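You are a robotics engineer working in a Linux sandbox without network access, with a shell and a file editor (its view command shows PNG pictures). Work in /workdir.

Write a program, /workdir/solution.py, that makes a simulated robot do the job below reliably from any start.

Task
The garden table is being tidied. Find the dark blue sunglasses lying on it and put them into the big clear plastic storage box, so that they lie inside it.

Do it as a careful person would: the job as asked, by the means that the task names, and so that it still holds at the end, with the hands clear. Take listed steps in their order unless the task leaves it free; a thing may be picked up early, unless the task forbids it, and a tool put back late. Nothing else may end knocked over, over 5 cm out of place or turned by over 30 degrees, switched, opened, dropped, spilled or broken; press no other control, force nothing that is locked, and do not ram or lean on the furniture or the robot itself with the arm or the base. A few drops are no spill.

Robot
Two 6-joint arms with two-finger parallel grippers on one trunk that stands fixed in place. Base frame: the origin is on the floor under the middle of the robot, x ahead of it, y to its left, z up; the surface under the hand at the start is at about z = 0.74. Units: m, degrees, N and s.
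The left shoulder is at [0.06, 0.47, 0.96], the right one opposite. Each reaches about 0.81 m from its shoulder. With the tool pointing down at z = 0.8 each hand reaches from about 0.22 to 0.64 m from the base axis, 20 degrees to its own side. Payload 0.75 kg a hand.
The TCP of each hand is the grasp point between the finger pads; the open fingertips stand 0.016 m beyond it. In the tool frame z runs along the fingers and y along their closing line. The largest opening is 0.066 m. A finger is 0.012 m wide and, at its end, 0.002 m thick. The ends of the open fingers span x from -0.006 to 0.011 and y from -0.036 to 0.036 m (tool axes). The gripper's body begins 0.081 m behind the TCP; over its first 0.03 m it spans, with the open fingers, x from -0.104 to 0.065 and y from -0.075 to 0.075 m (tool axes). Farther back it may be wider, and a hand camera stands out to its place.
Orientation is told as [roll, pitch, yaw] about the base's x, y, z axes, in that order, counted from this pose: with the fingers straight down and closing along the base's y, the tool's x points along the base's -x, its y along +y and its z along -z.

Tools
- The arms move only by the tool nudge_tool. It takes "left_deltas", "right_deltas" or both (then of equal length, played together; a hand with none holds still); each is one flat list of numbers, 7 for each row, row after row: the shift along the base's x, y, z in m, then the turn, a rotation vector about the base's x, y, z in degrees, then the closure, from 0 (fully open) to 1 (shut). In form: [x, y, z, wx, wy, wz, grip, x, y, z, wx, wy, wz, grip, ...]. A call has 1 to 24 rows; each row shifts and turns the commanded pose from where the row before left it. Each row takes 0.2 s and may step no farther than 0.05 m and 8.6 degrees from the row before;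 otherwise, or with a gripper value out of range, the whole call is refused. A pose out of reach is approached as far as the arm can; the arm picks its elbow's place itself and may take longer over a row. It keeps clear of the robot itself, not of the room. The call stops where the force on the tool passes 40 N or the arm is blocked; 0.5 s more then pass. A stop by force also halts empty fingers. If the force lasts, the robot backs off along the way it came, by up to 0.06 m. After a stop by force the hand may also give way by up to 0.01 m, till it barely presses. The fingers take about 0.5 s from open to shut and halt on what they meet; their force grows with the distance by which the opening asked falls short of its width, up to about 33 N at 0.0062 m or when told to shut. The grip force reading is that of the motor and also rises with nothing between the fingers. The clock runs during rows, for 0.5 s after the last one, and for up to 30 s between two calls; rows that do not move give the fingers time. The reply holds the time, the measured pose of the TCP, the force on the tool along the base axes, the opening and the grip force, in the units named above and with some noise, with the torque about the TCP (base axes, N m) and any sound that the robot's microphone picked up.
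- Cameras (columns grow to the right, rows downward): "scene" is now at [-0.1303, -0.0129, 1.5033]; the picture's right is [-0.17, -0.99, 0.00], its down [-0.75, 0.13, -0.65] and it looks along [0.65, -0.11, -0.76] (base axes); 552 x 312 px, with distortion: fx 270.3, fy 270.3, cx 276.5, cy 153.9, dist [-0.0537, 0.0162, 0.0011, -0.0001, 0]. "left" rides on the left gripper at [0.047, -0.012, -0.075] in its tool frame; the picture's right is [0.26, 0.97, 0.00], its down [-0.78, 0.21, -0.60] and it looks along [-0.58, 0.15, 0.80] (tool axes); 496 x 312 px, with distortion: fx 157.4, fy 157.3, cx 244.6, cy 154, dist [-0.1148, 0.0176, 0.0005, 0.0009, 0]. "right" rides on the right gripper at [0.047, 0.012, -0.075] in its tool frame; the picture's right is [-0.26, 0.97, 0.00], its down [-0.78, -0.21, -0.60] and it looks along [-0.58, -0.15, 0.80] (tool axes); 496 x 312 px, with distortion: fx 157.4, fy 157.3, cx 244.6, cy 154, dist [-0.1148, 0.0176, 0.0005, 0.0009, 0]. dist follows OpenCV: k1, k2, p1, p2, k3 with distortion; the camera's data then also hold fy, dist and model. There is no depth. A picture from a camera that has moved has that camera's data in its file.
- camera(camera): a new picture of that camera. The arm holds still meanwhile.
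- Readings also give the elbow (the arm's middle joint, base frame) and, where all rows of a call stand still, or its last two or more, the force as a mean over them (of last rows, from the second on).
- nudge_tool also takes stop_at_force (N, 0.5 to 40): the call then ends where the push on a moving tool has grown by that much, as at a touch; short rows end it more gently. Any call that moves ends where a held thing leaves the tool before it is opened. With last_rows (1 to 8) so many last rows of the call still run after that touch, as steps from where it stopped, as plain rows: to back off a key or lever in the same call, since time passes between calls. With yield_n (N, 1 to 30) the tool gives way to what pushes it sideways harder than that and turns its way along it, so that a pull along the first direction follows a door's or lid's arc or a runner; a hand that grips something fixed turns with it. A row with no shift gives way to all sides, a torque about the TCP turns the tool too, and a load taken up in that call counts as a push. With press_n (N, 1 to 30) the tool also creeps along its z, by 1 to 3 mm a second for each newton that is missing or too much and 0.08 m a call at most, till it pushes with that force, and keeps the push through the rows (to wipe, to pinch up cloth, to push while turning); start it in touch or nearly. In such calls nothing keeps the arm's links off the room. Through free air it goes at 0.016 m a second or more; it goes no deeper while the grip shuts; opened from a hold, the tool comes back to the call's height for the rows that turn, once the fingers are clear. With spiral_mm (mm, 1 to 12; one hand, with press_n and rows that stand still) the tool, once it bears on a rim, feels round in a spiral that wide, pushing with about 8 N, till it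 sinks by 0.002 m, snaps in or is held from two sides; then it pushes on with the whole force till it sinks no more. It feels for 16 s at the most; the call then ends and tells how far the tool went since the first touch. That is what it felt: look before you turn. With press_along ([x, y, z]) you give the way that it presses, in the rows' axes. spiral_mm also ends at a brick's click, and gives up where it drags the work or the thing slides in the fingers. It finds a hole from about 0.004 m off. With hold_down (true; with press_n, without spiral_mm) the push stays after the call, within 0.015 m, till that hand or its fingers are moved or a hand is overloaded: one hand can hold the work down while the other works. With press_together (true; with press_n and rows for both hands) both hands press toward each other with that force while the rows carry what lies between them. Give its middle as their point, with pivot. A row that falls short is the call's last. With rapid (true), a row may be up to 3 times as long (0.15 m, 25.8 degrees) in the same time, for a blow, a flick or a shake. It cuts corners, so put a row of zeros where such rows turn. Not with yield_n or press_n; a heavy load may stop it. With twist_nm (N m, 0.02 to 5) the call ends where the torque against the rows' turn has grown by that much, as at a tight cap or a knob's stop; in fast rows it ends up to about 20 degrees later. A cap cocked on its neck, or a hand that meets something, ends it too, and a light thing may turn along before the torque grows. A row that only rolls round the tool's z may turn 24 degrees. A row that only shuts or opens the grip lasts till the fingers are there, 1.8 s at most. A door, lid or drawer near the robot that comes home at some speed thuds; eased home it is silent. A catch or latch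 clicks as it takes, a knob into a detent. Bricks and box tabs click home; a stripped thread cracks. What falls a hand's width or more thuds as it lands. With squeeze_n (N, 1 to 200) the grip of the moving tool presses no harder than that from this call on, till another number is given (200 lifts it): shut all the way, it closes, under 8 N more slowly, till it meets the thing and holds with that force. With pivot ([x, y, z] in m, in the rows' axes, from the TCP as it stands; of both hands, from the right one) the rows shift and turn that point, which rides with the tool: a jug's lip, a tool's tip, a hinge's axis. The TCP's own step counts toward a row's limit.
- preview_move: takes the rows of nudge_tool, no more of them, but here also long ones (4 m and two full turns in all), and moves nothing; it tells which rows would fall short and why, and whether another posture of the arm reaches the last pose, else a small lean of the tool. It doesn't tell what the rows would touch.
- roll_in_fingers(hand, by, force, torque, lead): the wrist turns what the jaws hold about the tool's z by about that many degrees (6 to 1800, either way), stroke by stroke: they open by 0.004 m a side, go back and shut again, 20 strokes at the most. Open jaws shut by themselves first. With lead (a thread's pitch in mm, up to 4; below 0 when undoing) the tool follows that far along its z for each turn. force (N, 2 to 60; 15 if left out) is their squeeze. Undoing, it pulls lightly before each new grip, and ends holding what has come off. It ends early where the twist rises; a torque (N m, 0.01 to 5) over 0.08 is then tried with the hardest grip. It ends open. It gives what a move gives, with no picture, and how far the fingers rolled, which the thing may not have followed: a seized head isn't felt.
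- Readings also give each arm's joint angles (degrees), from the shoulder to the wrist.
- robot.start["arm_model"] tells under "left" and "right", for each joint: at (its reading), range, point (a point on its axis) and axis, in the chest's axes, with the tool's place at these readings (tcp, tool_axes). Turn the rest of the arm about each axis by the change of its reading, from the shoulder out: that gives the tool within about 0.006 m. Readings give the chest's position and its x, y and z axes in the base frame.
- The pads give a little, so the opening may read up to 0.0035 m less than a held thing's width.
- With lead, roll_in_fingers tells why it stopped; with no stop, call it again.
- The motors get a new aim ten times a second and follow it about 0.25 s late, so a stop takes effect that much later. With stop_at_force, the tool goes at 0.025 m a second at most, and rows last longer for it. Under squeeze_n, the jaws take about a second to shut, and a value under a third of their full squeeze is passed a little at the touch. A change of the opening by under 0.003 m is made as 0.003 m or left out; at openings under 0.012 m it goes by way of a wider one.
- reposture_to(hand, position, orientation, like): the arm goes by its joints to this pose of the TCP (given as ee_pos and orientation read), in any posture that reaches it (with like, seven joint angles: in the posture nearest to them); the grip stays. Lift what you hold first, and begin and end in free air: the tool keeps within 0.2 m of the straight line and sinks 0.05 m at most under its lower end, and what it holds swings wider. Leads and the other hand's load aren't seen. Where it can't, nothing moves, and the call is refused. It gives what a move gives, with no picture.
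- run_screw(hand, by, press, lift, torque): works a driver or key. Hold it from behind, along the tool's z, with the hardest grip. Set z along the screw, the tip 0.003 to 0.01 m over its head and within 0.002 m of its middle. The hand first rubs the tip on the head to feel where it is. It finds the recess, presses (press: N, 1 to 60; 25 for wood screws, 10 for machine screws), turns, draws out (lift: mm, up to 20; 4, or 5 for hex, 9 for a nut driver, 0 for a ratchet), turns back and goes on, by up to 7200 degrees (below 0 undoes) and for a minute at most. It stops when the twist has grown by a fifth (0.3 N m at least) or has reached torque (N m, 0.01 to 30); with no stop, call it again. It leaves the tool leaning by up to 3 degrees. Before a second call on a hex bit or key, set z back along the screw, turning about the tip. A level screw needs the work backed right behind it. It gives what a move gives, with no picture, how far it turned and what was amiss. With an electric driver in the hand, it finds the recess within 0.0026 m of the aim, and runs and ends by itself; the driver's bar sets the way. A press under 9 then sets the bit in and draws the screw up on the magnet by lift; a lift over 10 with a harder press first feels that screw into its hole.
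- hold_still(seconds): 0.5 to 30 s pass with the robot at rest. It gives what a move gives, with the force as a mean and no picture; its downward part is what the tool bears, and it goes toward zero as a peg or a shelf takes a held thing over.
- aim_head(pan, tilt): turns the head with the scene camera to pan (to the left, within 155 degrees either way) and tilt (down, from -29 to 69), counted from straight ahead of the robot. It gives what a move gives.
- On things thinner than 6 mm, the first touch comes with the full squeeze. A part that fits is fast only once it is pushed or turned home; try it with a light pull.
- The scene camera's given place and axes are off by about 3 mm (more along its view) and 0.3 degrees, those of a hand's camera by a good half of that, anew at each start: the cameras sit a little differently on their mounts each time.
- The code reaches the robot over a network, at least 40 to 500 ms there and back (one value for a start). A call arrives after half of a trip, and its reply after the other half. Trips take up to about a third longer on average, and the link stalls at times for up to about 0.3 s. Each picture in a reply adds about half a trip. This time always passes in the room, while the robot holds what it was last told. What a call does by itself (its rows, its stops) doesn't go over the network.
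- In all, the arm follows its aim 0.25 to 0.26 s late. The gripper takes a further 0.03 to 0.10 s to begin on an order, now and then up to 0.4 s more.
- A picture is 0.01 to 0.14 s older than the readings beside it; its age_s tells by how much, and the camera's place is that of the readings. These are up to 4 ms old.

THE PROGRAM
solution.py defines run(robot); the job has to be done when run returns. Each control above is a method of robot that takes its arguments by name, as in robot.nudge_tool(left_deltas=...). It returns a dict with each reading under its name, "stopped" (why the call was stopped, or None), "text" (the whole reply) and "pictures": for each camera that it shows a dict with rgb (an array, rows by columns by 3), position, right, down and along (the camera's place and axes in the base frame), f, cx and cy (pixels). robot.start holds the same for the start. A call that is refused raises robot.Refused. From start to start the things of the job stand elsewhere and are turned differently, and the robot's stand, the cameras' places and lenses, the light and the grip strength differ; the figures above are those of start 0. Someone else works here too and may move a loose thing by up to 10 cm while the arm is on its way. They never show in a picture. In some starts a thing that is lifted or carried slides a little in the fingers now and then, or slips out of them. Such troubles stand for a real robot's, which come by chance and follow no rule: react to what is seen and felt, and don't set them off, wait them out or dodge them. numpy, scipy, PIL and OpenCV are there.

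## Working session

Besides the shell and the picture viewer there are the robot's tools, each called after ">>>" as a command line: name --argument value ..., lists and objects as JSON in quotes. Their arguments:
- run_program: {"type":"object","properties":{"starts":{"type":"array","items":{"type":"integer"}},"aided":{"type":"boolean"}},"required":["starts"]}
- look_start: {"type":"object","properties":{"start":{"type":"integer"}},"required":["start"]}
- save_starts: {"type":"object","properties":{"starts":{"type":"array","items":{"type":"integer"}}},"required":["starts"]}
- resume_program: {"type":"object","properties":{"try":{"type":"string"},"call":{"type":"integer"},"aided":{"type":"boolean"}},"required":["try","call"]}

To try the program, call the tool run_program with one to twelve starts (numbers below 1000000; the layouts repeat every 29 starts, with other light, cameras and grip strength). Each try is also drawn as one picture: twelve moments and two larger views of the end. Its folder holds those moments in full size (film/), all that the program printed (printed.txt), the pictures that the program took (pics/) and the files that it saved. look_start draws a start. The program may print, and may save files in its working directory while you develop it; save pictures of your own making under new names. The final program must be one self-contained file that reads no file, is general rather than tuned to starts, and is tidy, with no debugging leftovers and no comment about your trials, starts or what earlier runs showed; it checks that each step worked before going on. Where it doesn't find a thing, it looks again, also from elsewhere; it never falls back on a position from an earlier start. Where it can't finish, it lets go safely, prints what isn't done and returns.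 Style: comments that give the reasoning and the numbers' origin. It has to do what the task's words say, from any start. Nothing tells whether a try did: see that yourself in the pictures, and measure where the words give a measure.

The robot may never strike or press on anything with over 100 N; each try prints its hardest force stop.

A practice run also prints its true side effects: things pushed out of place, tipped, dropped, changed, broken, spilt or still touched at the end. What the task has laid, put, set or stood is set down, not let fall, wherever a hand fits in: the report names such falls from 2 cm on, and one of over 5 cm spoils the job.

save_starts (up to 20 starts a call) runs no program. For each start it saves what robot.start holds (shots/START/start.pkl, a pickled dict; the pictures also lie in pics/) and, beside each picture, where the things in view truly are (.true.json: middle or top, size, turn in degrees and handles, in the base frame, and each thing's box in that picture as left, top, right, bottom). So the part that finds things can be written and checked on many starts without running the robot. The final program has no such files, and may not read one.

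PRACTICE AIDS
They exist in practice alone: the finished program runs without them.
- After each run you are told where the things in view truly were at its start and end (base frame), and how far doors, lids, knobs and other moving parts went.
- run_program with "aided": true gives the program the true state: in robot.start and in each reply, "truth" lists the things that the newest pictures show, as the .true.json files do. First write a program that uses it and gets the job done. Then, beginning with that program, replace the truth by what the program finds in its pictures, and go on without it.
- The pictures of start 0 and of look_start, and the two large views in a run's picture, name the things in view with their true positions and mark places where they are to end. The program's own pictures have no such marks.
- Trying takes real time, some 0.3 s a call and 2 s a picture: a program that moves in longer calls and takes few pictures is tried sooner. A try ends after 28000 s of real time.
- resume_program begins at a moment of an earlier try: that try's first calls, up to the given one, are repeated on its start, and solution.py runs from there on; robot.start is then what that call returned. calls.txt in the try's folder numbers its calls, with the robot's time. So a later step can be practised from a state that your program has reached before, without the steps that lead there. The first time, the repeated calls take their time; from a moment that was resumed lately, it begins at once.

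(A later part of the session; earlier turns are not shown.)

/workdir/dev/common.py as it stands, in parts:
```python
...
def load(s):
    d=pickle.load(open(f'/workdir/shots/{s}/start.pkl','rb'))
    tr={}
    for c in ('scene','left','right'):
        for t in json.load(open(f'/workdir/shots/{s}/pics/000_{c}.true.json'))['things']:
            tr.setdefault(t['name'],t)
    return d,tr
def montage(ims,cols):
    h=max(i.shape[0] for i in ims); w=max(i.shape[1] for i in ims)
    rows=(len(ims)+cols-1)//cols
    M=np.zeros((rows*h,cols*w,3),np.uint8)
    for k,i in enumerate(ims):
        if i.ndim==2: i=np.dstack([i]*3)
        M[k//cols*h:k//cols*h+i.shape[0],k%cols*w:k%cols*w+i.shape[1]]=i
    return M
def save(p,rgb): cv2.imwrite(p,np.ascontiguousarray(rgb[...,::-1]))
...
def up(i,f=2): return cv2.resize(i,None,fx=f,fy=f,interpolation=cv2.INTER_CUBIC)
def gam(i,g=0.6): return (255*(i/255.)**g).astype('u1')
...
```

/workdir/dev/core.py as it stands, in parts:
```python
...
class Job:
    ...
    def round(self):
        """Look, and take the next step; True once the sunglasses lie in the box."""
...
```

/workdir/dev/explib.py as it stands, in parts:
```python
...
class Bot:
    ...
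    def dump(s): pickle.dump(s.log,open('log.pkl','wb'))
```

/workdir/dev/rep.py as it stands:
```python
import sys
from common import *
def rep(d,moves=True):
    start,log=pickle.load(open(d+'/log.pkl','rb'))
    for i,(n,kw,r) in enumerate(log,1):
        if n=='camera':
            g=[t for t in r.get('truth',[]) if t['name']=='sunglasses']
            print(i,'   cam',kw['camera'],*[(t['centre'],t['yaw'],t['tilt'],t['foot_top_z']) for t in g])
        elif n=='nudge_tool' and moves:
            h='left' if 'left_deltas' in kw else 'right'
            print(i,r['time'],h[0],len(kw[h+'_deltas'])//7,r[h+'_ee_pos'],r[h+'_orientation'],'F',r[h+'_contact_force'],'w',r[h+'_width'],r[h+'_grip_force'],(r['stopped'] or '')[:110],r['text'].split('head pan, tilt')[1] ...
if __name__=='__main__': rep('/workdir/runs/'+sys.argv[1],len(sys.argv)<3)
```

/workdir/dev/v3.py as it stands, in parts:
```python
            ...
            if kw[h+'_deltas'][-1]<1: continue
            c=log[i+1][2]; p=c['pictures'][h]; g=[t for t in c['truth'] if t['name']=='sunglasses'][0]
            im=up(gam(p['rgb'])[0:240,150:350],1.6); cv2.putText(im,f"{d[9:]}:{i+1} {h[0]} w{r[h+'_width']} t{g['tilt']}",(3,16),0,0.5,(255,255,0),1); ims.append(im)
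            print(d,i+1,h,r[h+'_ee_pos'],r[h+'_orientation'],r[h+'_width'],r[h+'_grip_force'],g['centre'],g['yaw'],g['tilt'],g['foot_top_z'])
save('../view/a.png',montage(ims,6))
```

>>> run_program --starts '[45,46,48,58,59,61,62,63,64,65]' --aided true

```text
start 45: the program ran to its end; ended at 111 s after 62 calls; force stops 0; side effects: none; picture: runs/017_start45/film.png
truly, at the start (base frame, m): sunglasses middle [0.45, -0.205, 0.76], turned -56.0 degrees; clear storage box middle [0.644, 0.194, 0.821], turned 129.0 degrees
truly, at the end (base frame, m): sunglasses middle [0.555, 0.132, 0.77], turned 129.0 degrees; clear storage box middle [0.644, 0.194, 0.821], turned 129.0 degrees
options [(inf, 'left'), (2.0, 'right')]
s0.11 h-3 al1 ac-6 t-3 137x43; s0.06 h-0 al1 ac-1 t2 137x41; s0.03 h0 al0 ac0 t0 139x39; over h0 w0.0241 grip h2 0 w0.0043
set 27.9/F4.8 9.2/F7.8 0.0/F7.5 at 0.3 w 0.0043
dark [np.float64(0.0), np.float64(0.0), np.float64(0.0), np.float64(0.0), np.float64(0.0)]
options [(0.0, 'left')]
s0.11 h-6 al3 ac13 t-1 138x47; s0.06 h-1 al-0 ac-1 t1 136x42; s0.03 h0 al-1 ac-2 t0 136x41; over h1 w0.0244 grip h1 1 w0.005
box [2. 0.] -0.7 False
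set 27.7/F6.5 -0.2/F6.6 at 2.5 w 0.005
dark [np.float64(39.0), np.float64(45.3), np.float64(57.8), np.float64(72.5), np.float64(91.3)]
The sunglasses lie in the box.

start 46: the program ran to its end; ended at 109 s after 69 calls; force stops 0; side effects: none; picture: runs/017_start46/film.png
truly, at the start (base frame, m): sunglasses middle [0.402, -0.258, 0.76], turned 162.0 degrees; clear storage box middle [0.609, 0.159, 0.821], turned 129.0 degrees
truly, at the end (base frame, m): sunglasses middle [0.541, 0.098, 0.77], turned 135.0 degrees; clear storage box middle [0.609, 0.159, 0.821], turned 129.0 degrees
options [(inf, 'left'), (3.6, 'right')]
s0.11 h-1 al-2 ac6 t-5 137x46; s0.06 h-0 al1 ac1 t-0 136x45; s0.03 h1 al0 ac1 t1 136x44; over h-1 w0.0248 grip h-0 -1 w0.0056
set 19.1/F6.9 11.8/F6.7 4.4/F8.5 at 6.0 w 0.0056
dark [np.float64(0.0), np.float64(0.0), np.float64(0.0), np.float64(0.0), np.float64(0.0)]
options [(0.0, 'left')]
s0.11 h-1 al12 ac2 t-3 135x47; s0.06 h-6 al55 ac25 t-3 139x51; options [(1.7, 'left')]
s0.11 h-4 al8 ac7 t0 138x48; s0.06 h0 al-2 ac0 t1 135x46; s0.03 h-1 al1 ac-1 t3 135x45; over h-0 w0.0241 grip h0 1 w0.0053
box [-3. -3.] -0.6 False
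set 24.7/F5.5 2.7/F8.1 at 5.4 w 0.0053
dark [np.float64(44.2), np.float64(66.5), np.float64(85.5), np.float64(102.2), np.float64(116.2)]
The sunglasses lie in the box.

start 48: the program ran to its end; ended at 137 s after 74 calls; force stops 0; side effects: none; picture: runs/017_start48/film.png
truly, at the start (base frame, m): sunglasses middle [0.593, -0.345, 0.76], turned 143.0 degrees; clear storage box middle [0.609, 0.159, 0.821], turned 129.0 degrees; screwdriver middle [0.704, -0.158, 0.867], turned 135.0 degrees; screwdriver middle [0.714, -0.187, 0.867], turned 138.0 degrees; rechargeable table lamp middle [0.721, -0.038, 0.983], turned 135.0 degrees
truly, at the end (base frame, m): sunglasses middle [0.545, 0.115, 0.77], turned -59.0 degrees; clear storage box middle [0.609, 0.159, 0.821], turned 129.0 degrees
truly, parts that move: table lamp switch turns from 0 (shut) to 52 (open) degrees: -0 at the start, -0 to -0 on the way, -0 at the end
options [(inf, 'left'), (5.1, 'right')]
s0.11 h-1 al-4 ac5 t2 136x47; s0.06 h0 al-0 ac1 t-0 136x45; s0.03 h-0 al-0 ac-0 t-0 136x43; over h-4 w0.023 grip h-0 -0 w0.0054
set 21.4/F4.9 11.7/F7.0 0.0/F7.3 at 2.2 w 0.0054
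dark [np.float64(0.0), np.float64(0.0), np.float64(0.0), np.float64(0.0), np.float64(0.0)]
options [(0.6, 'left')]
s0.11 h-2 al6 ac-1 t5 134x42; s0.06 h-4 al-26 ac-60 t-79 109x79; options [(1.7, 'left')]
s0.11 h-2 al11 ac-21 t74 133x61; options [(2.6, 'left')]
s0.11 h-1 al-0 ac-3 t5 137x52; s0.06 h1 al-0 ac-5 t-2 135x47; s0.03 h-4 al-0 ac-1 t0 135x44; over h-1 w0.0259 grip h0 1 w0.0042
box [-2. -0.] 0.8 False
set 30.0/F7.0 1.9/F6.8 at 0.8 w 0.0045
dark [np.float64(46.5), np.float64(59.5), np.float64(71.8), np.float64(84.5), np.float64(107.8)]
The sunglasses lie in the box.

start 58: the program ran to its end; ended at 95 s after 61 calls; force stops 0; side effects: none; picture: runs/017_start58/film.png
truly, at the start (base frame, m): sunglasses middle [0.546, -0.362, 0.76], turned -45.0 degrees; clear storage box middle [0.609, 0.159, 0.821], turned 129.0 degrees; screwdriver middle [0.704, -0.158, 0.867], turned 135.0 degrees; screwdriver middle [0.714, -0.187, 0.867], turned 138.0 degrees
truly, at the end (base frame, m): sunglasses middle [0.547, 0.119, 0.77], turned -56.0 degrees; clear storage box middle [0.609, 0.159, 0.821], turned 129.0 degrees
options [(inf, 'left'), (3.8, 'right')]
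s0.11 h-2 al-7 ac-3 t11 137x42; s0.06 h-1 al2 ac-1 t-2 136x40; s0.03 h3 al1 ac0 t0 136x38; over h0 w0.0244 grip h-1 -1 w0.0053
set 25.0/F4.8 13.2/F8.2 0.0/F7.8 at -3.2 w 0.0053
dark [np.float64(0.0), np.float64(0.0), np.float64(0.0), np.float64(0.0), np.float64(0.0)]
options [(0.3, 'left')]
s0.11 h0 al2 ac9 t2 135x40; s0.06 h-6 al-1 ac2 t2 138x37; s0.03 h-0 al1 ac0 t-1 140x36; over h-0 w0.0263 grip h1 1 w0.0053
box [-2. -0.] 0.3 False
set 29.6/F4.5 0.4/F7.3 at 3.8 w 0.0053
dark [np.float64(42.0), np.float64(51.2), np.float64(67.5), np.float64(83.0), np.float64(104.0)]
The sunglasses lie in the box.

start 59: the program ran to its end; ended at 102 s after 62 calls; force stops 0; side effects: none; picture: runs/017_start59/film.png
truly, at the start (base frame, m): sunglasses middle [0.425, -0.126, 0.76], turned 151.0 degrees; clear storage box middle [0.68, 0.23, 0.821], turned 129.0 degrees
truly, at the end (base frame, m): sunglasses middle [0.62, 0.195, 0.77], turned -33.0 degrees; clear storage box middle [0.68, 0.23, 0.821], turned 129.0 degrees
truly, parts that move: table lamp switch turns from 0 (shut) to 52 (open) degrees: -0 at the start, -0 to -0 on the way, -0 at the end
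options [(inf, 'left'), (2.1, 'right')]
s0.11 h-1 al-11 ac-14 t-4 135x49; s0.06 h-4 al3 ac2 t1 136x46; s0.03 h0 al1 ac0 t0 136x44; over h4 w0.0241 grip h3 -1 w0.0053
set 20.8/F6.3 12.5/F8.5 0.0/F7.1 at 2.7 w 0.0056
dark [np.float64(0.0), np.float64(0.0), np.float64(0.0), np.float64(0.0), np.float64(0.0)]
options [(0.1, 'left')]
s0.11 h-1 al6 ac7 t-4 138x43; s0.06 h0 al3 ac-2 t-1 142x42; s0.03 h-0 al0 ac-2 t0 141x39; over h-1 w0.0241 grip h0 0 w0.0053
box [ 1. -1.] -0.0 False
set 27.1/F5.4 3.9/F7.9 at 0.3 w 0.0053
dark [np.float64(36.8), np.float64(44.0), np.float64(54.5), np.float64(62.0), np.float64(82.0)]
The sunglasses lie in the box.

start 61: the program ran to its end; ended at 102 s after 62 calls; force stops 0; side effects: none; picture: runs/017_start61/film.png
truly, at the start (base frame, m): sunglasses middle [0.509, -0.425, 0.76], turned 155.0 degrees; clear storage box middle [0.609, 0.159, 0.821], turned 129.0 degrees; screwdriver middle [0.704, -0.158, 0.867], turned 135.0 degrees; screwdriver middle [0.714, -0.187, 0.867], turned 138.0 degrees; rechargeable table lamp middle [0.721, -0.038, 0.983], turned 135.0 degrees
truly, at the end (base frame, m): sunglasses middle [0.548, 0.117, 0.77], turned -48.0 degrees; clear storage box middle [0.609, 0.159, 0.821], turned 129.0 degrees
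options [(inf, 'left'), (3.8, 'right')]
s0.11 h-1 al4 ac-5 t-2 137x42; s0.06 h0 al1 ac1 t1 138x40; s0.03 h-1 al1 ac1 t0 139x37; over h-0 w0.0245 grip h1 -1 w0.0053
set 25.7/F6.9 9.8/F8.2 0.0/F7.2 at 5.7 w 0.0055
dark [np.float64(0.0), np.float64(0.0), np.float64(0.0), np.float64(0.0), np.float64(0.0)]
options [(0.1, 'left')]
s0.11 h-1 al-3 ac7 t-4 137x42; s0.06 h-4 al-0 ac2 t1 137x39; s0.03 h-0 al1 ac1 t-0 139x36; over h-1 w0.024 grip h0 -0 w0.0043
box [-1.  0.] 0.1 False
set 31.1/F4.5 6.2/F8.2 0.0/F7.6 at -1.0 w 0.0043
dark [np.float64(34.2), np.float64(45.8), np.float64(57.0), np.float64(80.0), np.float64(103.5)]
The sunglasses lie in the box.

start 62: the program ran to its end; ended at 93 s after 61 calls; force stops 0; side effects: sunglasses was dropped, not set down; sunglasses was let fall 17 cm into its place; picture: runs/017_start62/film.png
truly, at the start (base frame, m): sunglasses middle [0.433, -0.35, 0.76], turned -103.0 degrees; clear storage box middle [0.609, 0.159, 0.821], turned 129.0 degrees; screwdriver middle [0.704, -0.158, 0.867], turned 135.0 degrees; screwdriver middle [0.714, -0.187, 0.867], turned 138.0 degrees; rechargeable table lamp middle [0.721, -0.038, 0.983], turned 135.0 degrees
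truly, at the end (base frame, m): sunglasses middle [0.593, 0.128, 0.773], turned 144.0 degrees; clear storage box middle [0.609, 0.159, 0.821], turned 129.0 degrees
options [(inf, 'left'), (3.8, 'right')]
s0.11 h-1 al5 ac-16 t-2 137x43; s0.06 h-3 al-1 ac1 t0 138x40; s0.03 h-0 al-1 ac0 t-0 136x38; over h1 w0.0233 grip h2 0 w0.0044
set 26.0/F5.0 9.1/F7.0 0.0/F8.6 at 1.3 w 0.0044
dark [np.float64(0.0), np.float64(0.0), np.float64(0.0), np.float64(0.0), np.float64(0.0)]
options [(0.4, 'left')]
s0.11 h-2 al-5 ac5 t-0 138x42; s0.06 h-0 al1 ac-1 t0 135x39; s0.03 h-3 al2 ac1 t0 136x40; over h-1 w0.0231 grip h2 1 w0.0042
box [-3. -1.] 0.3 False
set 32.4/F4.6 2.6/F7.6 at 1.1 w 0.0042
dark [np.float64(4.2), np.float64(14.5), np.float64(31.2), np.float64(51.0), np.float64(66.8)]
The sunglasses lie in the box.

start 63: the program ran to its end; ended at 111 s after 61 calls; force stops 0; side effects: none; picture: runs/017_start63/film.png
truly, at the start (base frame, m): sunglasses middle [0.467, -0.198, 0.76], turned 45.0 degrees; clear storage box middle [0.609, 0.159, 0.821], turned 129.0 degrees
truly, at the end (base frame, m): sunglasses middle [0.524, 0.084, 0.77], turned 133.0 degrees; clear storage box middle [0.609, 0.159, 0.821], turned 129.0 degrees
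options [(inf, 'left'), (4.4, 'right')]
s0.11 h0 al6 ac5 t9 136x50; s0.06 h-0 al0 ac-1 t-1 137x48; s0.03 h-0 al-0 ac-0 t0 136x45; over h-1 w0.024 grip h0 -2 w0.0055
set 25.3/F5.3 13.1/F7.2 0.0/F7.0 at 0.6 w 0.0055
dark [np.float64(0.0), np.float64(0.0), np.float64(0.0), np.float64(0.0), np.float64(0.0)]
options [(0.1, 'left')]
s0.11 h-1 al-12 ac11 t-9 137x53; s0.06 h-1 al1 ac3 t-1 137x49; s0.03 h-4 al0 ac2 t3 134x49; over h0 w0.024 grip h4 0 w0.005
box [-4. -4.] -0.8 False
set 29.8/F6.0 2.2/F7.9 at -0.1 w 0.0053
dark [np.float64(38.0), np.float64(47.2), np.float64(64.2), np.float64(81.8), np.float64(99.2)]
The sunglasses lie in the box.

start 64: the program ran to its end; ended at 104 s after 70 calls; force stops 0; side effects: none; picture: runs/017_start64/film.png
truly, at the start (base frame, m): sunglasses middle [0.532, -0.187, 0.76], turned 160.0 degrees; clear storage box middle [0.68, 0.23, 0.821], turned 129.0 degrees
truly, at the end (base frame, m): sunglasses middle [0.636, 0.184, 0.77], turned -42.0 degrees; clear storage box middle [0.68, 0.23, 0.821], turned 129.0 degrees
options [(inf, 'left'), (2.5, 'right')]
s0.11 h-3 al0 ac-6 t-4 136x47; s0.06 h-6 al1 ac58 t-5 128x42; options [(inf, 'left'), (2.1, 'right')]
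s0.11 h8 al-7 ac8 t0 136x47; s0.06 h0 al0 ac0 t-0 137x46; s0.03 h-1 al1 ac0 t-0 136x45; over h2 w0.0259 grip h1 1 w0.0054
set 29.5/F5.1 8.6/F7.9 0.0/F7.7 at 1.2 w 0.0054
dark [np.float64(0.0), np.float64(0.0), np.float64(0.0), np.float64(0.0), np.float64(0.0)]
options [(0.1, 'left')]
s0.11 h-3 al-12 ac8 t2 134x40; s0.06 h6 al3 ac1 t1 135x37; s0.03 h-7 al1 ac1 t0 135x34; over h0 w0.0259 grip h0 1 w0.0051
box [ 1. -1.] -0.1 False
set 25.1/F7.0 0.1/F8.0 at 3.9 w 0.0051
dark [np.float64(41.0), np.float64(49.0), np.float64(59.5), np.float64(71.2), np.float64(84.8)]
The sunglasses lie in the box.

start 65: the program ran to its end; ended at 105 s after 69 calls; force stops 0; side effects: none; picture: runs/017_start65/film.png
truly, at the start (base frame, m): sunglasses middle [0.566, -0.287, 0.76], turned -22.0 degrees; clear storage box middle [0.609, 0.159, 0.821], turned 129.0 degrees; screwdriver middle [0.704, -0.158, 0.867], turned 135.0 degrees; screwdriver middle [0.714, -0.187, 0.867], turned 138.0 degrees; rechargeable table lamp middle [0.721, -0.038, 0.983], turned 135.0 degrees
truly, at the end (base frame, m): sunglasses middle [0.555, 0.114, 0.77], turned -52.0 degrees; clear storage box middle [0.609, 0.159, 0.821], turned 129.0 degrees
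options [(inf, 'left'), (4.1, 'right')]
s0.11 h-1 al-12 ac9 t-5 138x45; s0.06 h-1 al57 ac25 t-3 140x46; options [(inf, 'left'), (3.8, 'right')]
s0.11 h-1 al5 ac5 t3 139x45; s0.06 h1 al-1 ac1 t-3 139x41; s0.03 h-1 al1 ac-0 t3 138x38; over h-1 w0.0241 grip h1 -1 w0.0053
set 27.0/F6.2 15.7/F8.2 0.0/F7.0 at -1.1 w 0.0053
dark [np.float64(0.0), np.float64(0.0), np.float64(0.0), np.float64(0.0), np.float64(0.0)]
options [(0.0, 'left')]
s0.11 h-2 al-9 ac6 t-4 137x42; s0.06 h2 al1 ac2 t-0 137x39; s0.03 h-4 al1 ac1 t0 137x36; over h-0 w0.0241 grip h1 -0 w0.0053
box [-1. -1.] -1.0 False
set 30.1/F4.4 4.9/F8.5 at 0.1 w 0.0053
dark [np.float64(38.5), np.float64(53.8), np.float64(66.0), np.float64(79.8), np.float64(108.5)]
The sunglasses lie in the box.
```

```bash
cd /workdir && python dev/rep.py 017_start62 | cut -c1-200 | tail -26; cat runs/017_start62/calls.txt | tail -22
```

```text
36    cam left ([0.33, -0.066, 0.76], -93.0, 1, [0.739, 0.78])
37 57.8 l 3 [0.3174, -0.0528, 0.7954] [3.4, -9.3, -90.0] F [-10.2, 18.4, 4.5] w 0.066 0.1  []
38    cam left ([0.33, -0.066, 0.76], -93.0, 1, [0.739, 0.78])
39 59.0 l 2 [0.3219, -0.0604, 0.7816] [3.5, -9.5, -90.1] F [-10.7, 20.9, 3.3] w 0.066 0.0  []
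40 61.8 l 1 [0.3227, -0.0617, 0.7815] [3.4, -9.7, -90.1] F [-1.9, 5.8, 3.3] w 0.0231 0.1  []
41    cam left ([0.333, -0.066, 0.76], -93.0, 1, [0.739, 0.78])
42 62.9 l 2 [0.3233, -0.0621, 0.7712] [3.4, -9.7, -90.0] F [-5.8, 9.8, 5.1] w 0.0231 0.0  []
43 65.2 l 1 [0.3229, -0.062, 0.7697] [3.4, -9.7, -90.0] F [-5.5, 9.7, 4.2] w 0.0042 11.5  []
44    cam left ([0.342, -0.065, 0.763], -90.0, 8, [0.74, 0.787])
45 67.4 l 4 [0.3188, -0.0532, 0.783] [2.5, -8.0, -89.9] F [10.2, -22.6, -8.4] w 0.0042 10.6  []
46 69.0 l 5 [0.3062, -0.0286, 0.9569] [2.3, -7.7, -90.0] F [1.3, -2.0, -8.1] w 0.0042 11.2  []
47 71.4 l 9 [0.4946, 0.1341, 1.0136] [3.7, -10.0, -51.9] F [-20.7, 14.7, -9.3] w 0.0042 10.5  []
48    cam scene ([0.51, 0.146, 1.006], -52.0, 8, [0.982, 1.03])
49    cam left ([0.51, 0.146, 1.006], -52.0, 8, [0.982, 1.03])
50 74.0 l 7 [0.5161, 0.1248, 0.8835] [3.7, -10.3, -51.7] F [2.5, -2.5, 6.0] w 0.0042 11.4  []
51 75.7 l 5 [0.5246, 0.122, 0.8151] [3.5, -9.5, -51.5] F [-17.1, 13.4, 3.3] w 0.0042 11.1  []
52 79.2 l 15 [0.5304, 0.1184, 0.7827] [3.5, -9.6, -51.5] F [-17.5, 13.1, 4.6] w 0.0042 11.2  []
53 82.8 l 15 [0.5334, 0.1166, 0.7801] [3.7, -10.1, -51.5] F [-17.0, 13.2, 7.6] w 0.0042 11.2  []
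54    cam left ([0.548, 0.128, 0.773], -52.0, 7, [0.75, 0.796])
55 84.8 l 1 [0.5334, 0.1166, 0.78] [3.7, -10.1, -51.5] F [5.9, -3.0, 0.8] w 0.0341 0.0  []
56 86.5 l 6 [0.5215, 0.1257, 0.8193] [3.2, -8.0, -51.4] F [20.4, -15.8, -6.1] w 0.0341 0.0  []
57 87.3 l 1 [0.5211, 0.126, 0.8196] [3.1, -7.9, -51.3] F [21.6, -14.7, -7.3] w 0.0341 0.1  []
58 88.7 l 4 [0.5141, 0.1287, 0.8558] [3.0, -7.4, -51.4] F [5.0, -3.2, -8.0] w 0.0341 0.1  []
59 89.9 l 3 [0.5011, 0.1334, 0.9503] [3.1, -7.5, -51.4] F [2.8, 0.0, -8.2] w 0.0341 0.0  []
60 92.7 l 11 [0.2823, 0.4713, 1.0499] [-0.9, 0.2, -0.2] F [12.4, -0.7, 3.5] w 0.066 0.0  []
61    cam scene ([0.593, 0.128, 0.773], 144.0, 90, [0.75, 0.797])
40 61.8 s nudge_tool
41 61.8 s camera
42 62.9 s nudge_tool
43 65.2 s nudge_tool
44 65.2 s camera
45 67.4 s nudge_tool
46 69.0 s nudge_tool
47 71.4 s nudge_tool
48 71.5 s camera
49 72.0 s camera
50 74.0 s nudge_tool
51 75.7 s nudge_tool
52 79.2 s nudge_tool
53 82.8 s nudge_tool
54 82.9 s camera
55 84.8 s nudge_tool
56 86.5 s nudge_tool
57 87.3 s nudge_tool
58 88.7 s nudge_tool
59 89.9 s nudge_tool
60 92.7 s nudge_tool
61 92.8 s camera
```

View /workdir/runs/017_start62/film.png

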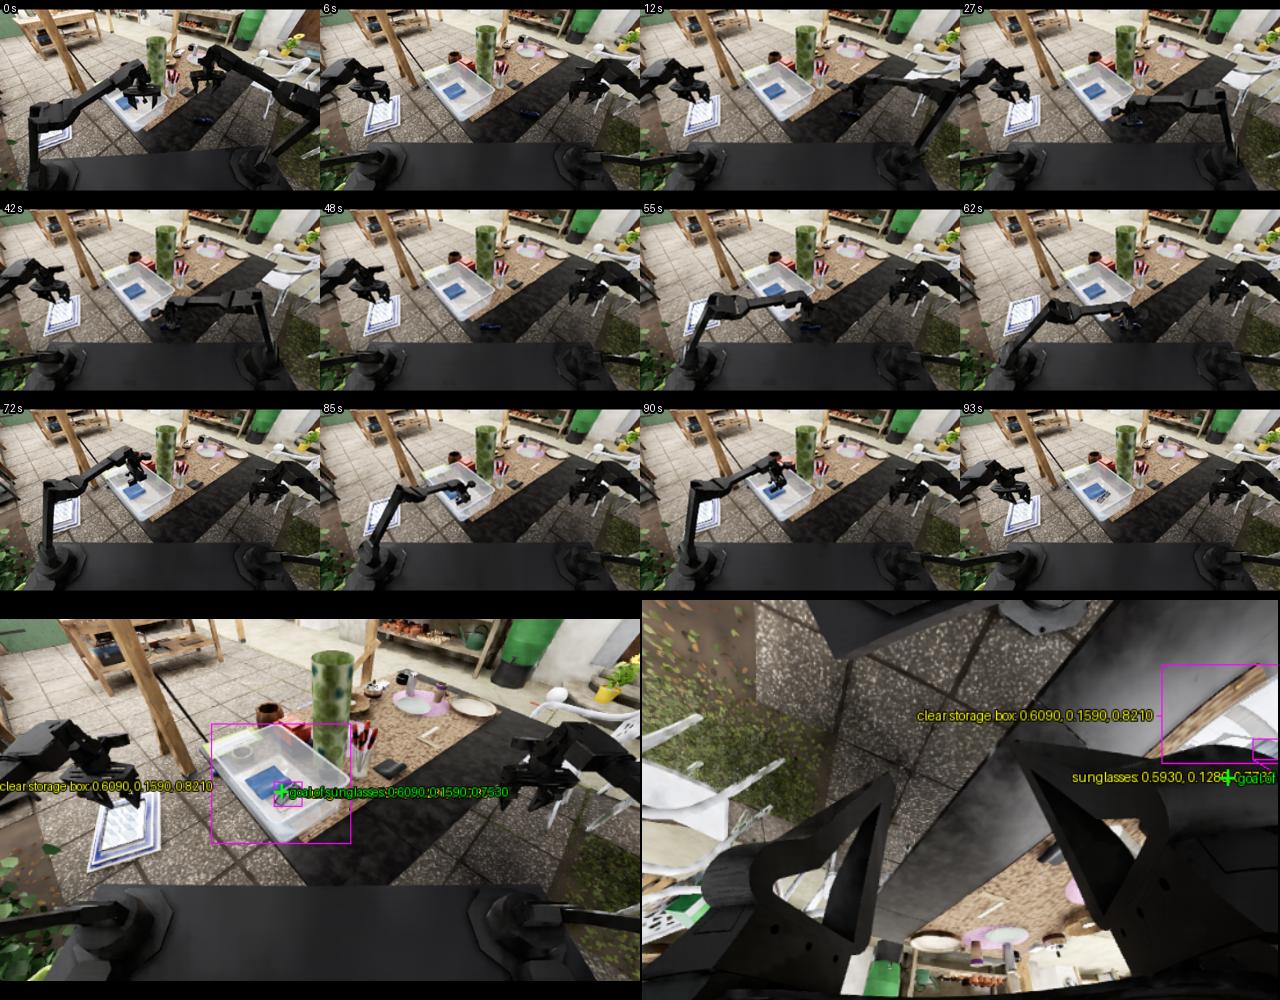

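```bash
cd /workdir && python - <<'E'
import pickle
start,log=pickle.load(open('runs/017_start62/log.pkl','rb'))
for i,(n,kw,r) in enumerate(log,1):
    if i>=36:
        g=[t for t in r.get('truth',[]) if t['name']=='sunglasses']
        print(i,n,r.get('left_ee_pos'),r.get('left_width'),r.get('left_grip_force'),*[(t['centre'],t['yaw'],t['tilt'],t['foot_top_z']) for t in g])
print(g[0])
E
cat dev/v3.py; cd dev; python - <<'E'
from common import *
start,log=pickle.load(open('../runs/017_start62/log.pkl','rb'))
ims=[]
for i in (38,41,44,54):
    p=list(log[i-1][2]['pictures'].values())[0]
    im=up(gam(p['rgb'])[20:230,120:380],3); cv2.putText(im,str(i),(5,20),0,0.6,(255,255,0),2); ims.append(im)
save('../view/a.png',montage(ims,2))
E
```

```text
36 camera None None None ([0.33, -0.066, 0.76], -93.0, 1, [0.739, 0.78])
37 nudge_tool [0.3174, -0.0528, 0.7954] 0.066 0.1 ([0.33, -0.066, 0.76], -93.0, 1, [0.739, 0.78])
38 camera None None None ([0.33, -0.066, 0.76], -93.0, 1, [0.739, 0.78])
39 nudge_tool [0.3219, -0.0604, 0.7816] 0.066 0.0 ([0.33, -0.066, 0.76], -93.0, 1, [0.739, 0.78])
40 nudge_tool [0.3227, -0.0617, 0.7815] 0.0231 0.1 ([0.333, -0.066, 0.76], -93.0, 1, [0.739, 0.78])
41 camera None None None ([0.333, -0.066, 0.76], -93.0, 1, [0.739, 0.78])
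42 nudge_tool [0.3233, -0.0621, 0.7712] 0.0231 0.0 ([0.333, -0.066, 0.76], -93.0, 1, [0.739, 0.78])
43 nudge_tool [0.3229, -0.062, 0.7697] 0.0042 11.5 ([0.342, -0.065, 0.763], -90.0, 8, [0.74, 0.787])
44 camera None None None ([0.342, -0.065, 0.763], -90.0, 8, [0.74, 0.787])
45 nudge_tool [0.3188, -0.0532, 0.783] 0.0042 10.6 ([0.338, -0.056, 0.776], -90.0, 7, [0.752, 0.8])
46 nudge_tool [0.3062, -0.0286, 0.9569] 0.0042 11.2 ([0.325, -0.031, 0.95], -91.0, 7, [0.926, 0.974])
47 nudge_tool [0.4946, 0.1341, 1.0136] 0.0042 10.5 ([0.51, 0.146, 1.006], -52.0, 8, [0.982, 1.03])
48 camera None None None ([0.51, 0.146, 1.006], -52.0, 8, [0.982, 1.03])
49 camera None None None ([0.51, 0.146, 1.006], -52.0, 8, [0.982, 1.03])
50 nudge_tool [0.5161, 0.1248, 0.8835] 0.0042 11.4 ([0.532, 0.136, 0.877], -52.0, 8, [0.853, 0.901])
51 nudge_tool [0.5246, 0.122, 0.8151] 0.0042 11.1 ([0.54, 0.134, 0.808], -52.0, 7, [0.785, 0.831])
52 nudge_tool [0.5304, 0.1184, 0.7827] 0.0042 11.2 ([0.546, 0.13, 0.775], -52.0, 7, [0.752, 0.799])
53 nudge_tool [0.5334, 0.1166, 0.7801] 0.0042 11.2 ([0.548, 0.128, 0.773], -52.0, 7, [0.75, 0.796])
54 camera None None None ([0.548, 0.128, 0.773], -52.0, 7, [0.75, 0.796])
55 nudge_tool [0.5334, 0.1166, 0.78] 0.0341 0.0 ([0.56, 0.137, 0.771], -54.0, 1, [0.75, 0.791])
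56 nudge_tool [0.5215, 0.1257, 0.8193] 0.0341 0.0 ([0.549, 0.144, 0.805], -54.0, 9, [0.774, 0.836])
57 nudge_tool [0.5211, 0.126, 0.8196] 0.0341 0.1 ([0.549, 0.144, 0.806], -54.0, 9, [0.775, 0.836])
58 nudge_tool [0.5141, 0.1287, 0.8558] 0.0341 0.1 ([0.541, 0.147, 0.841], -54.0, 9, [0.811, 0.872])
59 nudge_tool [0.5011, 0.1334, 0.9503] 0.0341 0.0 ([0.528, 0.152, 0.936], -54.0, 9, [0.906, 0.966])
60 nudge_tool [0.2823, 0.4713, 1.0499] 0.066 0.0 ([0.593, 0.128, 0.773], 144.0, 90, [0.75, 0.797])
61 camera None None None ([0.593, 0.128, 0.773], 144.0, 90, [0.75, 0.797])
{'name': 'sunglasses', 'centre': [0.593, 0.128, 0.773], 'size': [0.136, 0.047, 0.04], 'yaw': 144.0, 'tilt': 90, 'foot_top_z': [0.75, 0.797]}
from common import *
import sys
ims=[]
for d in sys.argv[1:]:
    start,log=pickle.load(open(f'../runs/{d}/log.pkl','rb'))
    for i,(n,kw,r) in enumerate(log):
        if n=='nudge_tool' and 'squeeze_n' in kw and i+1<len(log) and log[i+1][0]=='camera':
            h='left' if 'left_deltas' in kw else 'right'
            if kw[h+'_deltas'][-1]<1: continue
            c=log[i+1][2]; p=c['pictures'][h]; g=[t for t in c['truth'] if t['name']=='sunglasses'][0]
            im=up(gam(p['rgb'])[0:240,150:350],1.6); cv2.putText(im,f"{d[9:]}:{i+1} {h[0]} w{r[h+'_width']} t{g['tilt']}",(3,16),0,0.5,(255,255,0),1); ims.append(im)
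            print(d,i+1,h,r[h+'_ee_pos'],r[h+'_orientation'],r[h+'_width'],r[h+'_grip_force'],g['centre'],g['yaw'],g['tilt'],g['foot_top_z'])
save('../view/a.png',montage(ims,6))
```

View /workdir/view/a.png

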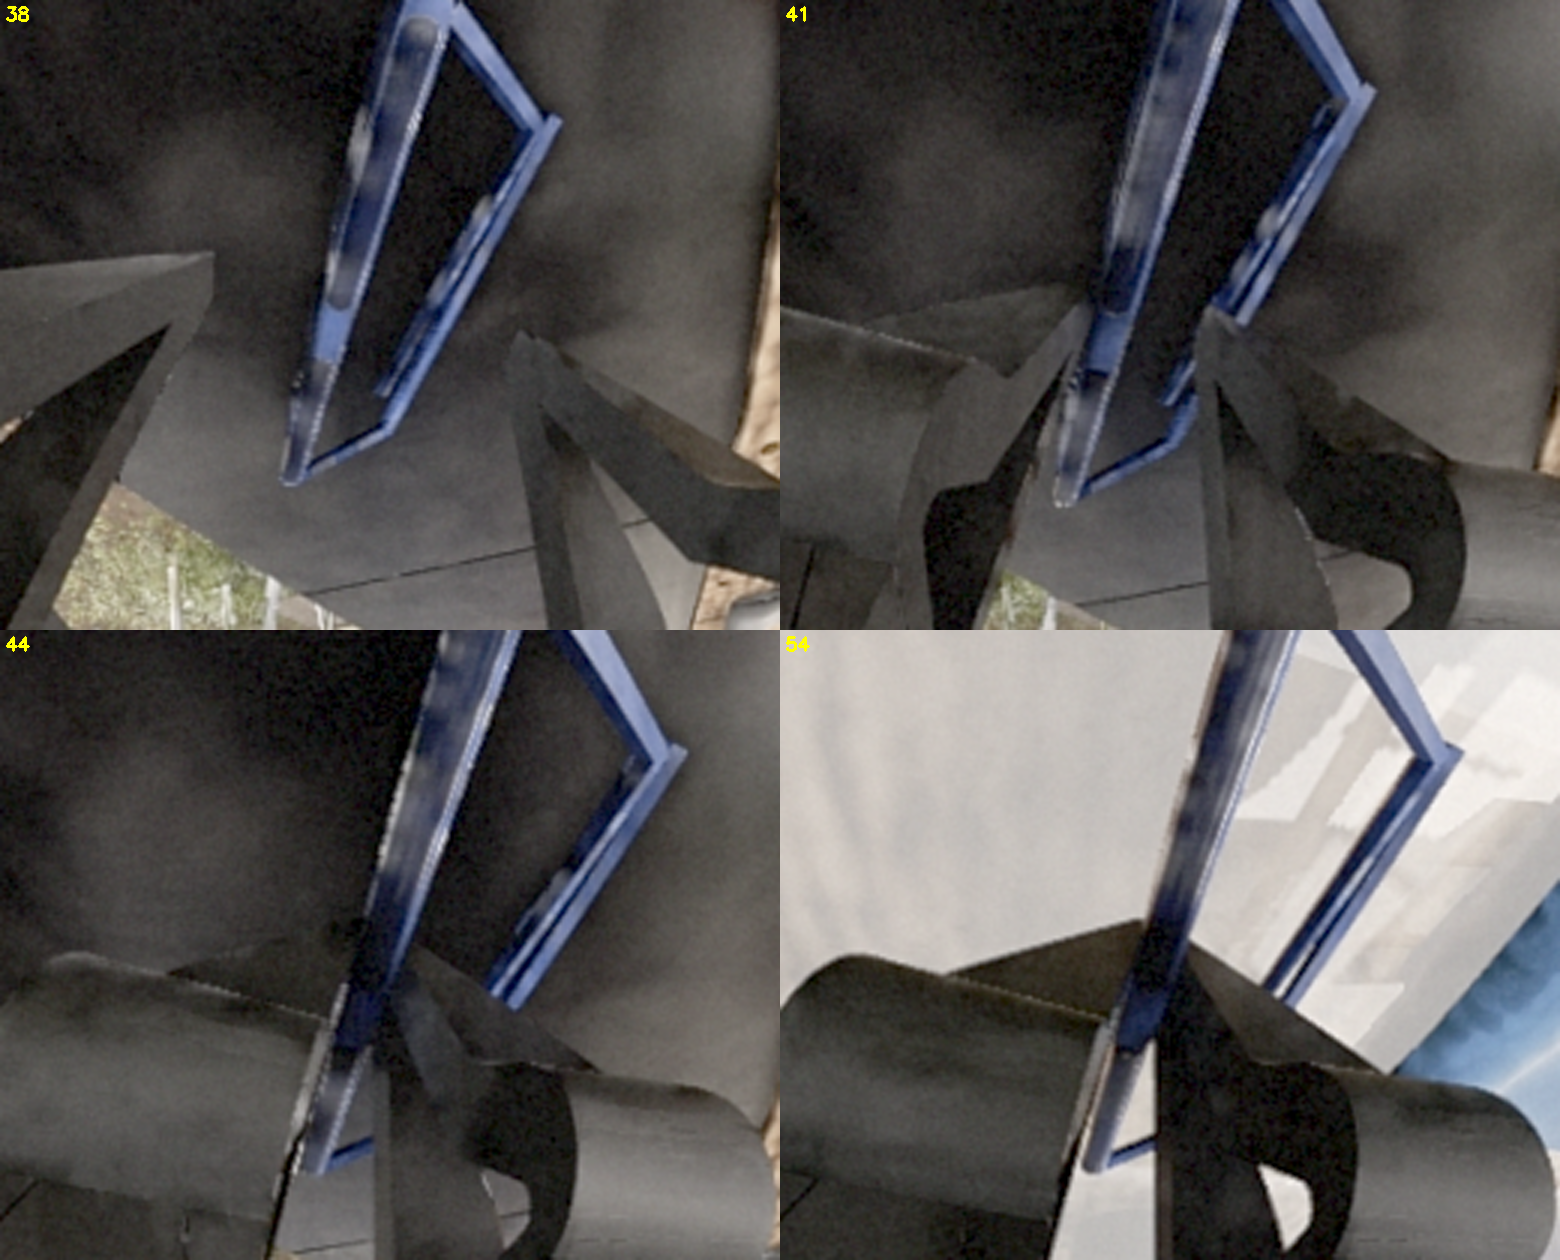

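```bash
cd /workdir && cat > dev/t6.py <<'E'
import pickle,glob,sys,numpy as np
for d in sorted(sum([glob.glob(f'/workdir/runs/{p}_start*') for p in sys.argv[1:]],[])):
    try: start,log=pickle.load(open(d+'/log.pkl','rb'))
    except Exception: continue
    last={'left':0,'right':0}
    def G(r):
        g=[t for t in r.get('truth',[]) if t['name']=='sunglasses']; return g[0] if g else None
    mv=[(i+1,kw,r) for i,(n,kw,r) in enumerate(log) if n=='nudge_tool']
    for k,(i,kw,r) in enumerate(mv):
        h='left' if 'left_deltas' in kw else 'right'
        c=kw[h+'_deltas'][-1]
        if last[h]==1 and c<1 and k+1<len(mv):
            p=mv[k-1][2]; n=mv[k+1][2]
            a,b,e=G(p),G(r),G(n)
            if a and b and e:
                yaw=np.radians(p[h+'_orientation'][2]); ax=np.array([[np.cos(yaw),np.sin(yaw)],[-np.sin(yaw),np.cos(yaw)]])
                o=ax@(np.array(a['centre'][:2])-p[h+'_ee_pos'][:2])
                f=lambda u,v:np.round(1000*np.append(ax@(np.array(v['centre'][:2])-u['centre'][:2]),v['centre'][2]-u['centre'][2])).astype(int)
                print(d[14:],i,h[0],'w',p[h+'_width'],'dz',round(1000*(p[h+'_ee_pos'][2]-a['centre'][2])),'off',np.round(1000*o).astype(int),'rp',p[h+'_orientation'][:2],'tilt',a['tilt'],b['tilt'],e['tilt'],'open',f(a,b),'up',f(b,e))
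        last[h]=c
E
python dev/t6.py 012 017 011 010
```

```text
012_start30 37 r w 0.0045 dz 7 off [ 6 17] rp [0.5, -0.9] tilt 1 1 1 open [0 0 0] up [0 0 0]
012_start30 72 l w 0.0056 dz 4 off [-7 25] rp [-1.1, -20.1] tilt 2 1 1 open [0 0 0] up [-1 -1  0]
012_start35 26 r w 0.0053 dz 12 off [ 5 19] rp [-0.4, 3.7] tilt 1 25 90 open [-1 -8 -9] up [ 1  0 -5]
012_start35 58 l w 0.0028 dz 7 off [ 7 -9] rp [-0.7, -15.1] tilt 115 90 90 open [ 0  7 -7] up [-3 -3  0]
012_start39 26 r w 0.0054 dz 14 off [ 6 21] rp [0.7, -0.5] tilt 0 1 1 open [0 0 0] up [0 0 0]
012_start39 59 l w 0.0054 dz 10 off [-7 22] rp [-1.1, -14.7] tilt 2 1 1 open [0 0 0] up [0 0 0]
012_start41 28 r w 0.0055 dz 11 off [-5 19] rp [0.8, -0.2] tilt 0 1 1 open [0 0 0] up [0 0 0]
012_start41 62 l w 0.0055 dz 6 off [ -7 -18] rp [-1.1, -10.0] tilt 0 1 1 open [ 0 -1  0] up [0 0 0]
012_start42 27 r w 0.006 dz 16 off [ 0 20] rp [-4.0, -0.7] tilt 1 1 1 open [0 0 0] up [0 0 0]
012_start42 64 l w 0.006 dz 30 off [  1 -24] rp [-1.3, -20.4] tilt 0 1 1 open [0 0 0] up [0 0 0]
012_start43 37 r w 0.0065 dz 9 off [ 0 20] rp [-8.9, -0.4] tilt 1 1 1 open [1 0 0] up [0 0 0]
012_start43 72 l w 0.0052 dz 4 off [ -1 -25] rp [-0.9, -15.0] tilt 1 1 1 open [0 0 0] up [-1 -1  0]
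017_start45 26 r w 0.0043 dz 8 off [ -3 -20] rp [0.4, -0.8] tilt 1 1 1 open [0 0 0] up [0 0 0]
017_start45 56 l w 0.005 dz 8 off [ -2 -17] rp [-1.3, -14.6] tilt 4 1 1 open [ 2  5 -2] up [-3 -3  0]
017_start46 26 r w 0.0056 dz 13 off [-1 19] rp [1.2, -0.6] tilt 2 1 1 open [ 0  2 -1] up [0 0 0]
017_start46 63 l w 0.0053 dz 14 off [  1 -15] rp [3.7, -19.7] tilt 0 1 1 open [2 0 0] up [0 0 0]
017_start48 26 r w 0.0054 dz 10 off [-1 20] rp [0.4, 8.8] tilt 1 1 1 open [0 1 0] up [0 0 0]
017_start48 68 l w 0.0045 dz 10 off [ 0 21] rp [-11.3, -14.7] tilt 6 1 1 open [ 1 -1 -1] up [0 0 0]
017_start58 25 r w 0.0053 dz 5 off [ -2 -20] rp [0.6, -0.6] tilt 1 1 1 open [0 0 0] up [0 0 0]
017_start58 55 l w 0.0053 dz 11 off [ 0 16] rp [-1.3, -14.7] tilt 2 1 1 open [ 0  2 -1] up [0 0 0]
017_start59 26 r w 0.0056 dz 11 off [11 18] rp [1.0, -0.6] tilt 1 1 1 open [0 0 0] up [0 0 0]
017_start59 56 l w 0.0053 dz 8 off [-5 25] rp [-1.0, -19.9] tilt 2 1 1 open [0 0 0] up [0 0 0]
017_start61 25 r w 0.0055 dz 14 off [  3 -19] rp [0.7, -0.6] tilt 0 1 1 open [0 0 0] up [0 0 0]
017_start61 56 l w 0.0043 dz 7 off [ 1 16] rp [-1.3, -14.7] tilt 0 1 1 open [-1 -1  0] up [0 0 0]
017_start62 25 r w 0.0044 dz 9 off [ -9 -23] rp [0.7, -0.6] tilt 0 1 1 open [ 0 -1  0] up [0 0 0]
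017_start62 55 l w 0.0042 dz 7 off [ 0 19] rp [3.7, -10.1] tilt 7 1 9 open [ 0 15 -2] up [-12  -4  34]
017_start63 25 r w 0.0055 dz 9 off [-4 18] rp [1.1, -0.4] tilt 1 1 1 open [0 1 0] up [0 0 0]
017_start63 55 l w 0.0053 dz 8 off [  8 -24] rp [-1.2, -14.9] tilt 0 1 1 open [0 0 0] up [0 0 0]
017_start64 34 r w 0.0054 dz 9 off [ 5 19] rp [0.7, -0.7] tilt 0 1 1 open [-1  1  0] up [0 0 0]
017_start64 64 l w 0.0051 dz 11 off [ 4 14] rp [-0.6, -19.9] tilt 2 1 1 open [ 0  1 -1] up [0 0 0]
017_start65 33 r w 0.0053 dz 7 off [  4 -19] rp [0.8, -0.7] tilt 0 1 1 open [-1  0  0] up [0 0 0]
017_start65 63 l w 0.0053 dz 8 off [ 4 14] rp [-1.4, -14.9] tilt 0 1 1 open [1 1 0] up [0 0 0]
```

```bash
cd /workdir && cat > solution.py <<'E'
import numpy as np, pickle
def run(robot):
    s=robot.start
    h='left'
    pics=[]
    def show(tag,r):
        g=[t for t in r.get('truth',[]) if t['name']=='sunglasses']
        print(tag,r['time'],r[h+'_ee_pos'],r[h+'_orientation'],'F',r[h+'_contact_force'],'w',r[h+'_width'],r[h+'_grip_force'],r['stopped'],*[(t['centre'],t['yaw'],t['tilt'],t['foot_top_z']) for t in g])
    def go(rows,**k):
        r=robot.nudge_tool(**{h+'_deltas':rows},**k); show(str(len(rows)//7)+str(k),r); pics.append(robot.camera(camera=h)['pictures'][h]); return r
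    for w in (0.012,0.018,0.026,0.034):
        go([0,0,0,0,0,0,1-w/0.066])
    c=1-w/0.066
    go([0,0,0.01,0,0,0,c]*4)
    go([0,0,0.01,0,0,0,c]*2)
    pickle.dump(pics,open('pics.pkl','wb'))
E
```

```text
(no output)
```

>>> resume_program --try "017_start62" --call 54 --aided true

```text
start 62: the program ran to its end; ended at 93 s after 12 calls; force stops 0; side effects: none; picture: runs/018_start62/film.png
truly, at the start (base frame, m): sunglasses middle [0.433, -0.35, 0.76], turned -103.0 degrees; clear storage box middle [0.609, 0.159, 0.821], turned 129.0 degrees; screwdriver middle [0.704, -0.158, 0.867], turned 135.0 degrees; screwdriver middle [0.714, -0.187, 0.867], turned 138.0 degrees; rechargeable table lamp middle [0.721, -0.038, 0.983], turned 135.0 degrees
truly, at the end (base frame, m): sunglasses middle [0.552, 0.131, 0.77], turned -53.0 degrees; clear storage box middle [0.609, 0.159, 0.821], turned 129.0 degrees; blue cleaning cloth middle [0.67, 0.215, 0.754], its own corners [[0.773, 0.203, 0.751], [0.769, 0.209, 0.752], [0.765, 0.206, 0.754], [0.761, 0.197, 0.756]], 28% lying open; rechargeable table lamp middle [0.721, -0.038, 0.983], turned 135.0 degrees; screwdriver middle [0.704, -0.158, 0.867], turned 135.0 degrees; tall glass middle [0.725, -0.166, 0.821], turned 135.0 degrees; screwdriver middle [0.736, -0.145, 0.867], turned 137.0 degrees; screwdriver middle [0.714, -0.187, 0.867], turned 138.0 degrees; tape roll middle [0.832, 0.352, 0.763], turned 135.0 degrees; screwdriver middle [0.745, -0.175, 0.867], turned 134.0 degrees; firelighter box middle [0.937, 0.131, 0.826], turned 130.0 degrees; chalk box middle [0.937, 0.131, 0.771], turned 125.0 degrees; card box middle [0.937, 0.131, 0.865], turned 135.0 degrees
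truly, parts that move: table lamp switch turns from 0 (shut) to 52 (open) degrees: -0 at the start, -0 to -0 on the way, -0 at the end
1{} 85.3 [0.5333, 0.1165, 0.7799] [3.7, -10.1, -51.5] F [4.7, -3.6, 0.5] w 0.0121 0.0 None ([0.551, 0.13, 0.771], -53.0, 1, [0.75, 0.791])
1{} 86.8 [0.5333, 0.1166, 0.7799] [3.7, -10.1, -51.5] F [5.7, -3.9, 0.3] w 0.0183 0.1 None ([0.552, 0.131, 0.77], -53.0, 1, [0.749, 0.79])
1{} 88.3 [0.5334, 0.1166, 0.7799] [3.7, -10.1, -51.5] F [5.8, -3.8, 0.5] w 0.0262 0.2 None ([0.552, 0.131, 0.77], -53.0, 1, [0.749, 0.79])
1{} 89.9 [0.5334, 0.1166, 0.7799] [3.7, -10.1, -51.6] F [4.8, -4.1, 0.5] w 0.0341 0.1 None ([0.552, 0.131, 0.77], -53.0, 1, [0.749, 0.79])
4{} 91.4 [0.5284, 0.1204, 0.7867] [3.0, -7.3, -51.4] F [-0.7, -1.4, -9.7] w 0.0341 0.1 None ([0.552, 0.131, 0.77], -53.0, 1, [0.749, 0.79])
2{} 92.5 [0.5294, 0.1204, 0.8072] [3.0, -7.3, -51.4] F [-0.5, -0.7, -8.7] w 0.0341 0.0 None ([0.552, 0.131, 0.77], -53.0, 1, [0.749, 0.79])
```

```bash
cd /workdir && sed -i 's/for w in (0.012,0.018,0.026,0.034):/for w in (0.0342,):/; s/go(\[0,0,0,0,0,0,1-w\/0.066\])/go([0,0,0,0,0,0,1-w\/0.066],squeeze_n=10)/' solution.py && tail -7 solution.py
```

```text
        r=robot.nudge_tool(**{h+'_deltas':rows},**k); show(str(len(rows)//7)+str(k),r); pics.append(robot.camera(camera=h)['pictures'][h]); return r
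    for w in (0.0342,):
        go([0,0,0,0,0,0,1-w/0.066],squeeze_n=10)
    c=1-w/0.066
    go([0,0,0.01,0,0,0,c]*4)
    go([0,0,0.01,0,0,0,c]*2)
    pickle.dump(pics,open('pics.pkl','wb'))
```

>>> resume_program --try "017_start62" --call 54 --aided true

```text
start 62: the program ran to its end; ended at 88 s after 6 calls; force stops 0; side effects: sunglasses is still touched; picture: runs/019_start62/film.png
truly, at the start (base frame, m): sunglasses middle [0.433, -0.35, 0.76], turned -103.0 degrees; clear storage box middle [0.609, 0.159, 0.821], turned 129.0 degrees; screwdriver middle [0.704, -0.158, 0.867], turned 135.0 degrees; screwdriver middle [0.714, -0.187, 0.867], turned 138.0 degrees; rechargeable table lamp middle [0.721, -0.038, 0.983], turned 135.0 degrees
truly, at the end (base frame, m): sunglasses middle [0.558, 0.137, 0.792], turned -54.0 degrees; clear storage box middle [0.609, 0.159, 0.821], turned 129.0 degrees; blue cleaning cloth middle [0.67, 0.215, 0.754], its own corners [[0.773, 0.203, 0.751], [0.769, 0.209, 0.752], [0.765, 0.206, 0.754], [0.761, 0.197, 0.756]], 28% lying open; rechargeable table lamp middle [0.721, -0.038, 0.983], turned 135.0 degrees; screwdriver middle [0.704, -0.158, 0.867], turned 135.0 degrees; tall glass middle [0.725, -0.166, 0.821], turned 135.0 degrees; screwdriver middle [0.736, -0.145, 0.867], turned 137.0 degrees; screwdriver middle [0.714, -0.187, 0.867], turned 138.0 degrees; tape roll middle [0.832, 0.352, 0.763], turned 135.0 degrees; screwdriver middle [0.745, -0.175, 0.867], turned 134.0 degrees; firelighter box middle [0.937, 0.131, 0.826], turned 130.0 degrees; chalk box middle [0.937, 0.131, 0.771], turned 125.0 degrees; card box middle [0.937, 0.131, 0.865], turned 135.0 degrees
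truly, parts that move: table lamp switch turns from 0 (shut) to 52 (open) degrees: -0 at the start, -0 to -0 on the way, -0 at the end
1{'squeeze_n': 10} 84.8 [0.5333, 0.1167, 0.78] [3.7, -10.1, -51.5] F [5.6, -3.4, 1.3] w 0.0341 0.0 None ([0.56, 0.137, 0.771], -54.0, 1, [0.75, 0.791])
4{} 86.3 [0.5281, 0.1215, 0.7857] [2.9, -7.2, -51.4] F [0.1, -0.4, -9.9] w 0.0341 0.1 None ([0.557, 0.137, 0.772], -54.0, 2, [0.75, 0.794])
2{} 87.4 [0.5291, 0.1209, 0.8053] [2.9, -7.2, -51.4] F [0.0, -0.1, -9.4] w 0.0341 0.1 None ([0.558, 0.137, 0.792], -54.0, 2, [0.769, 0.814])
```

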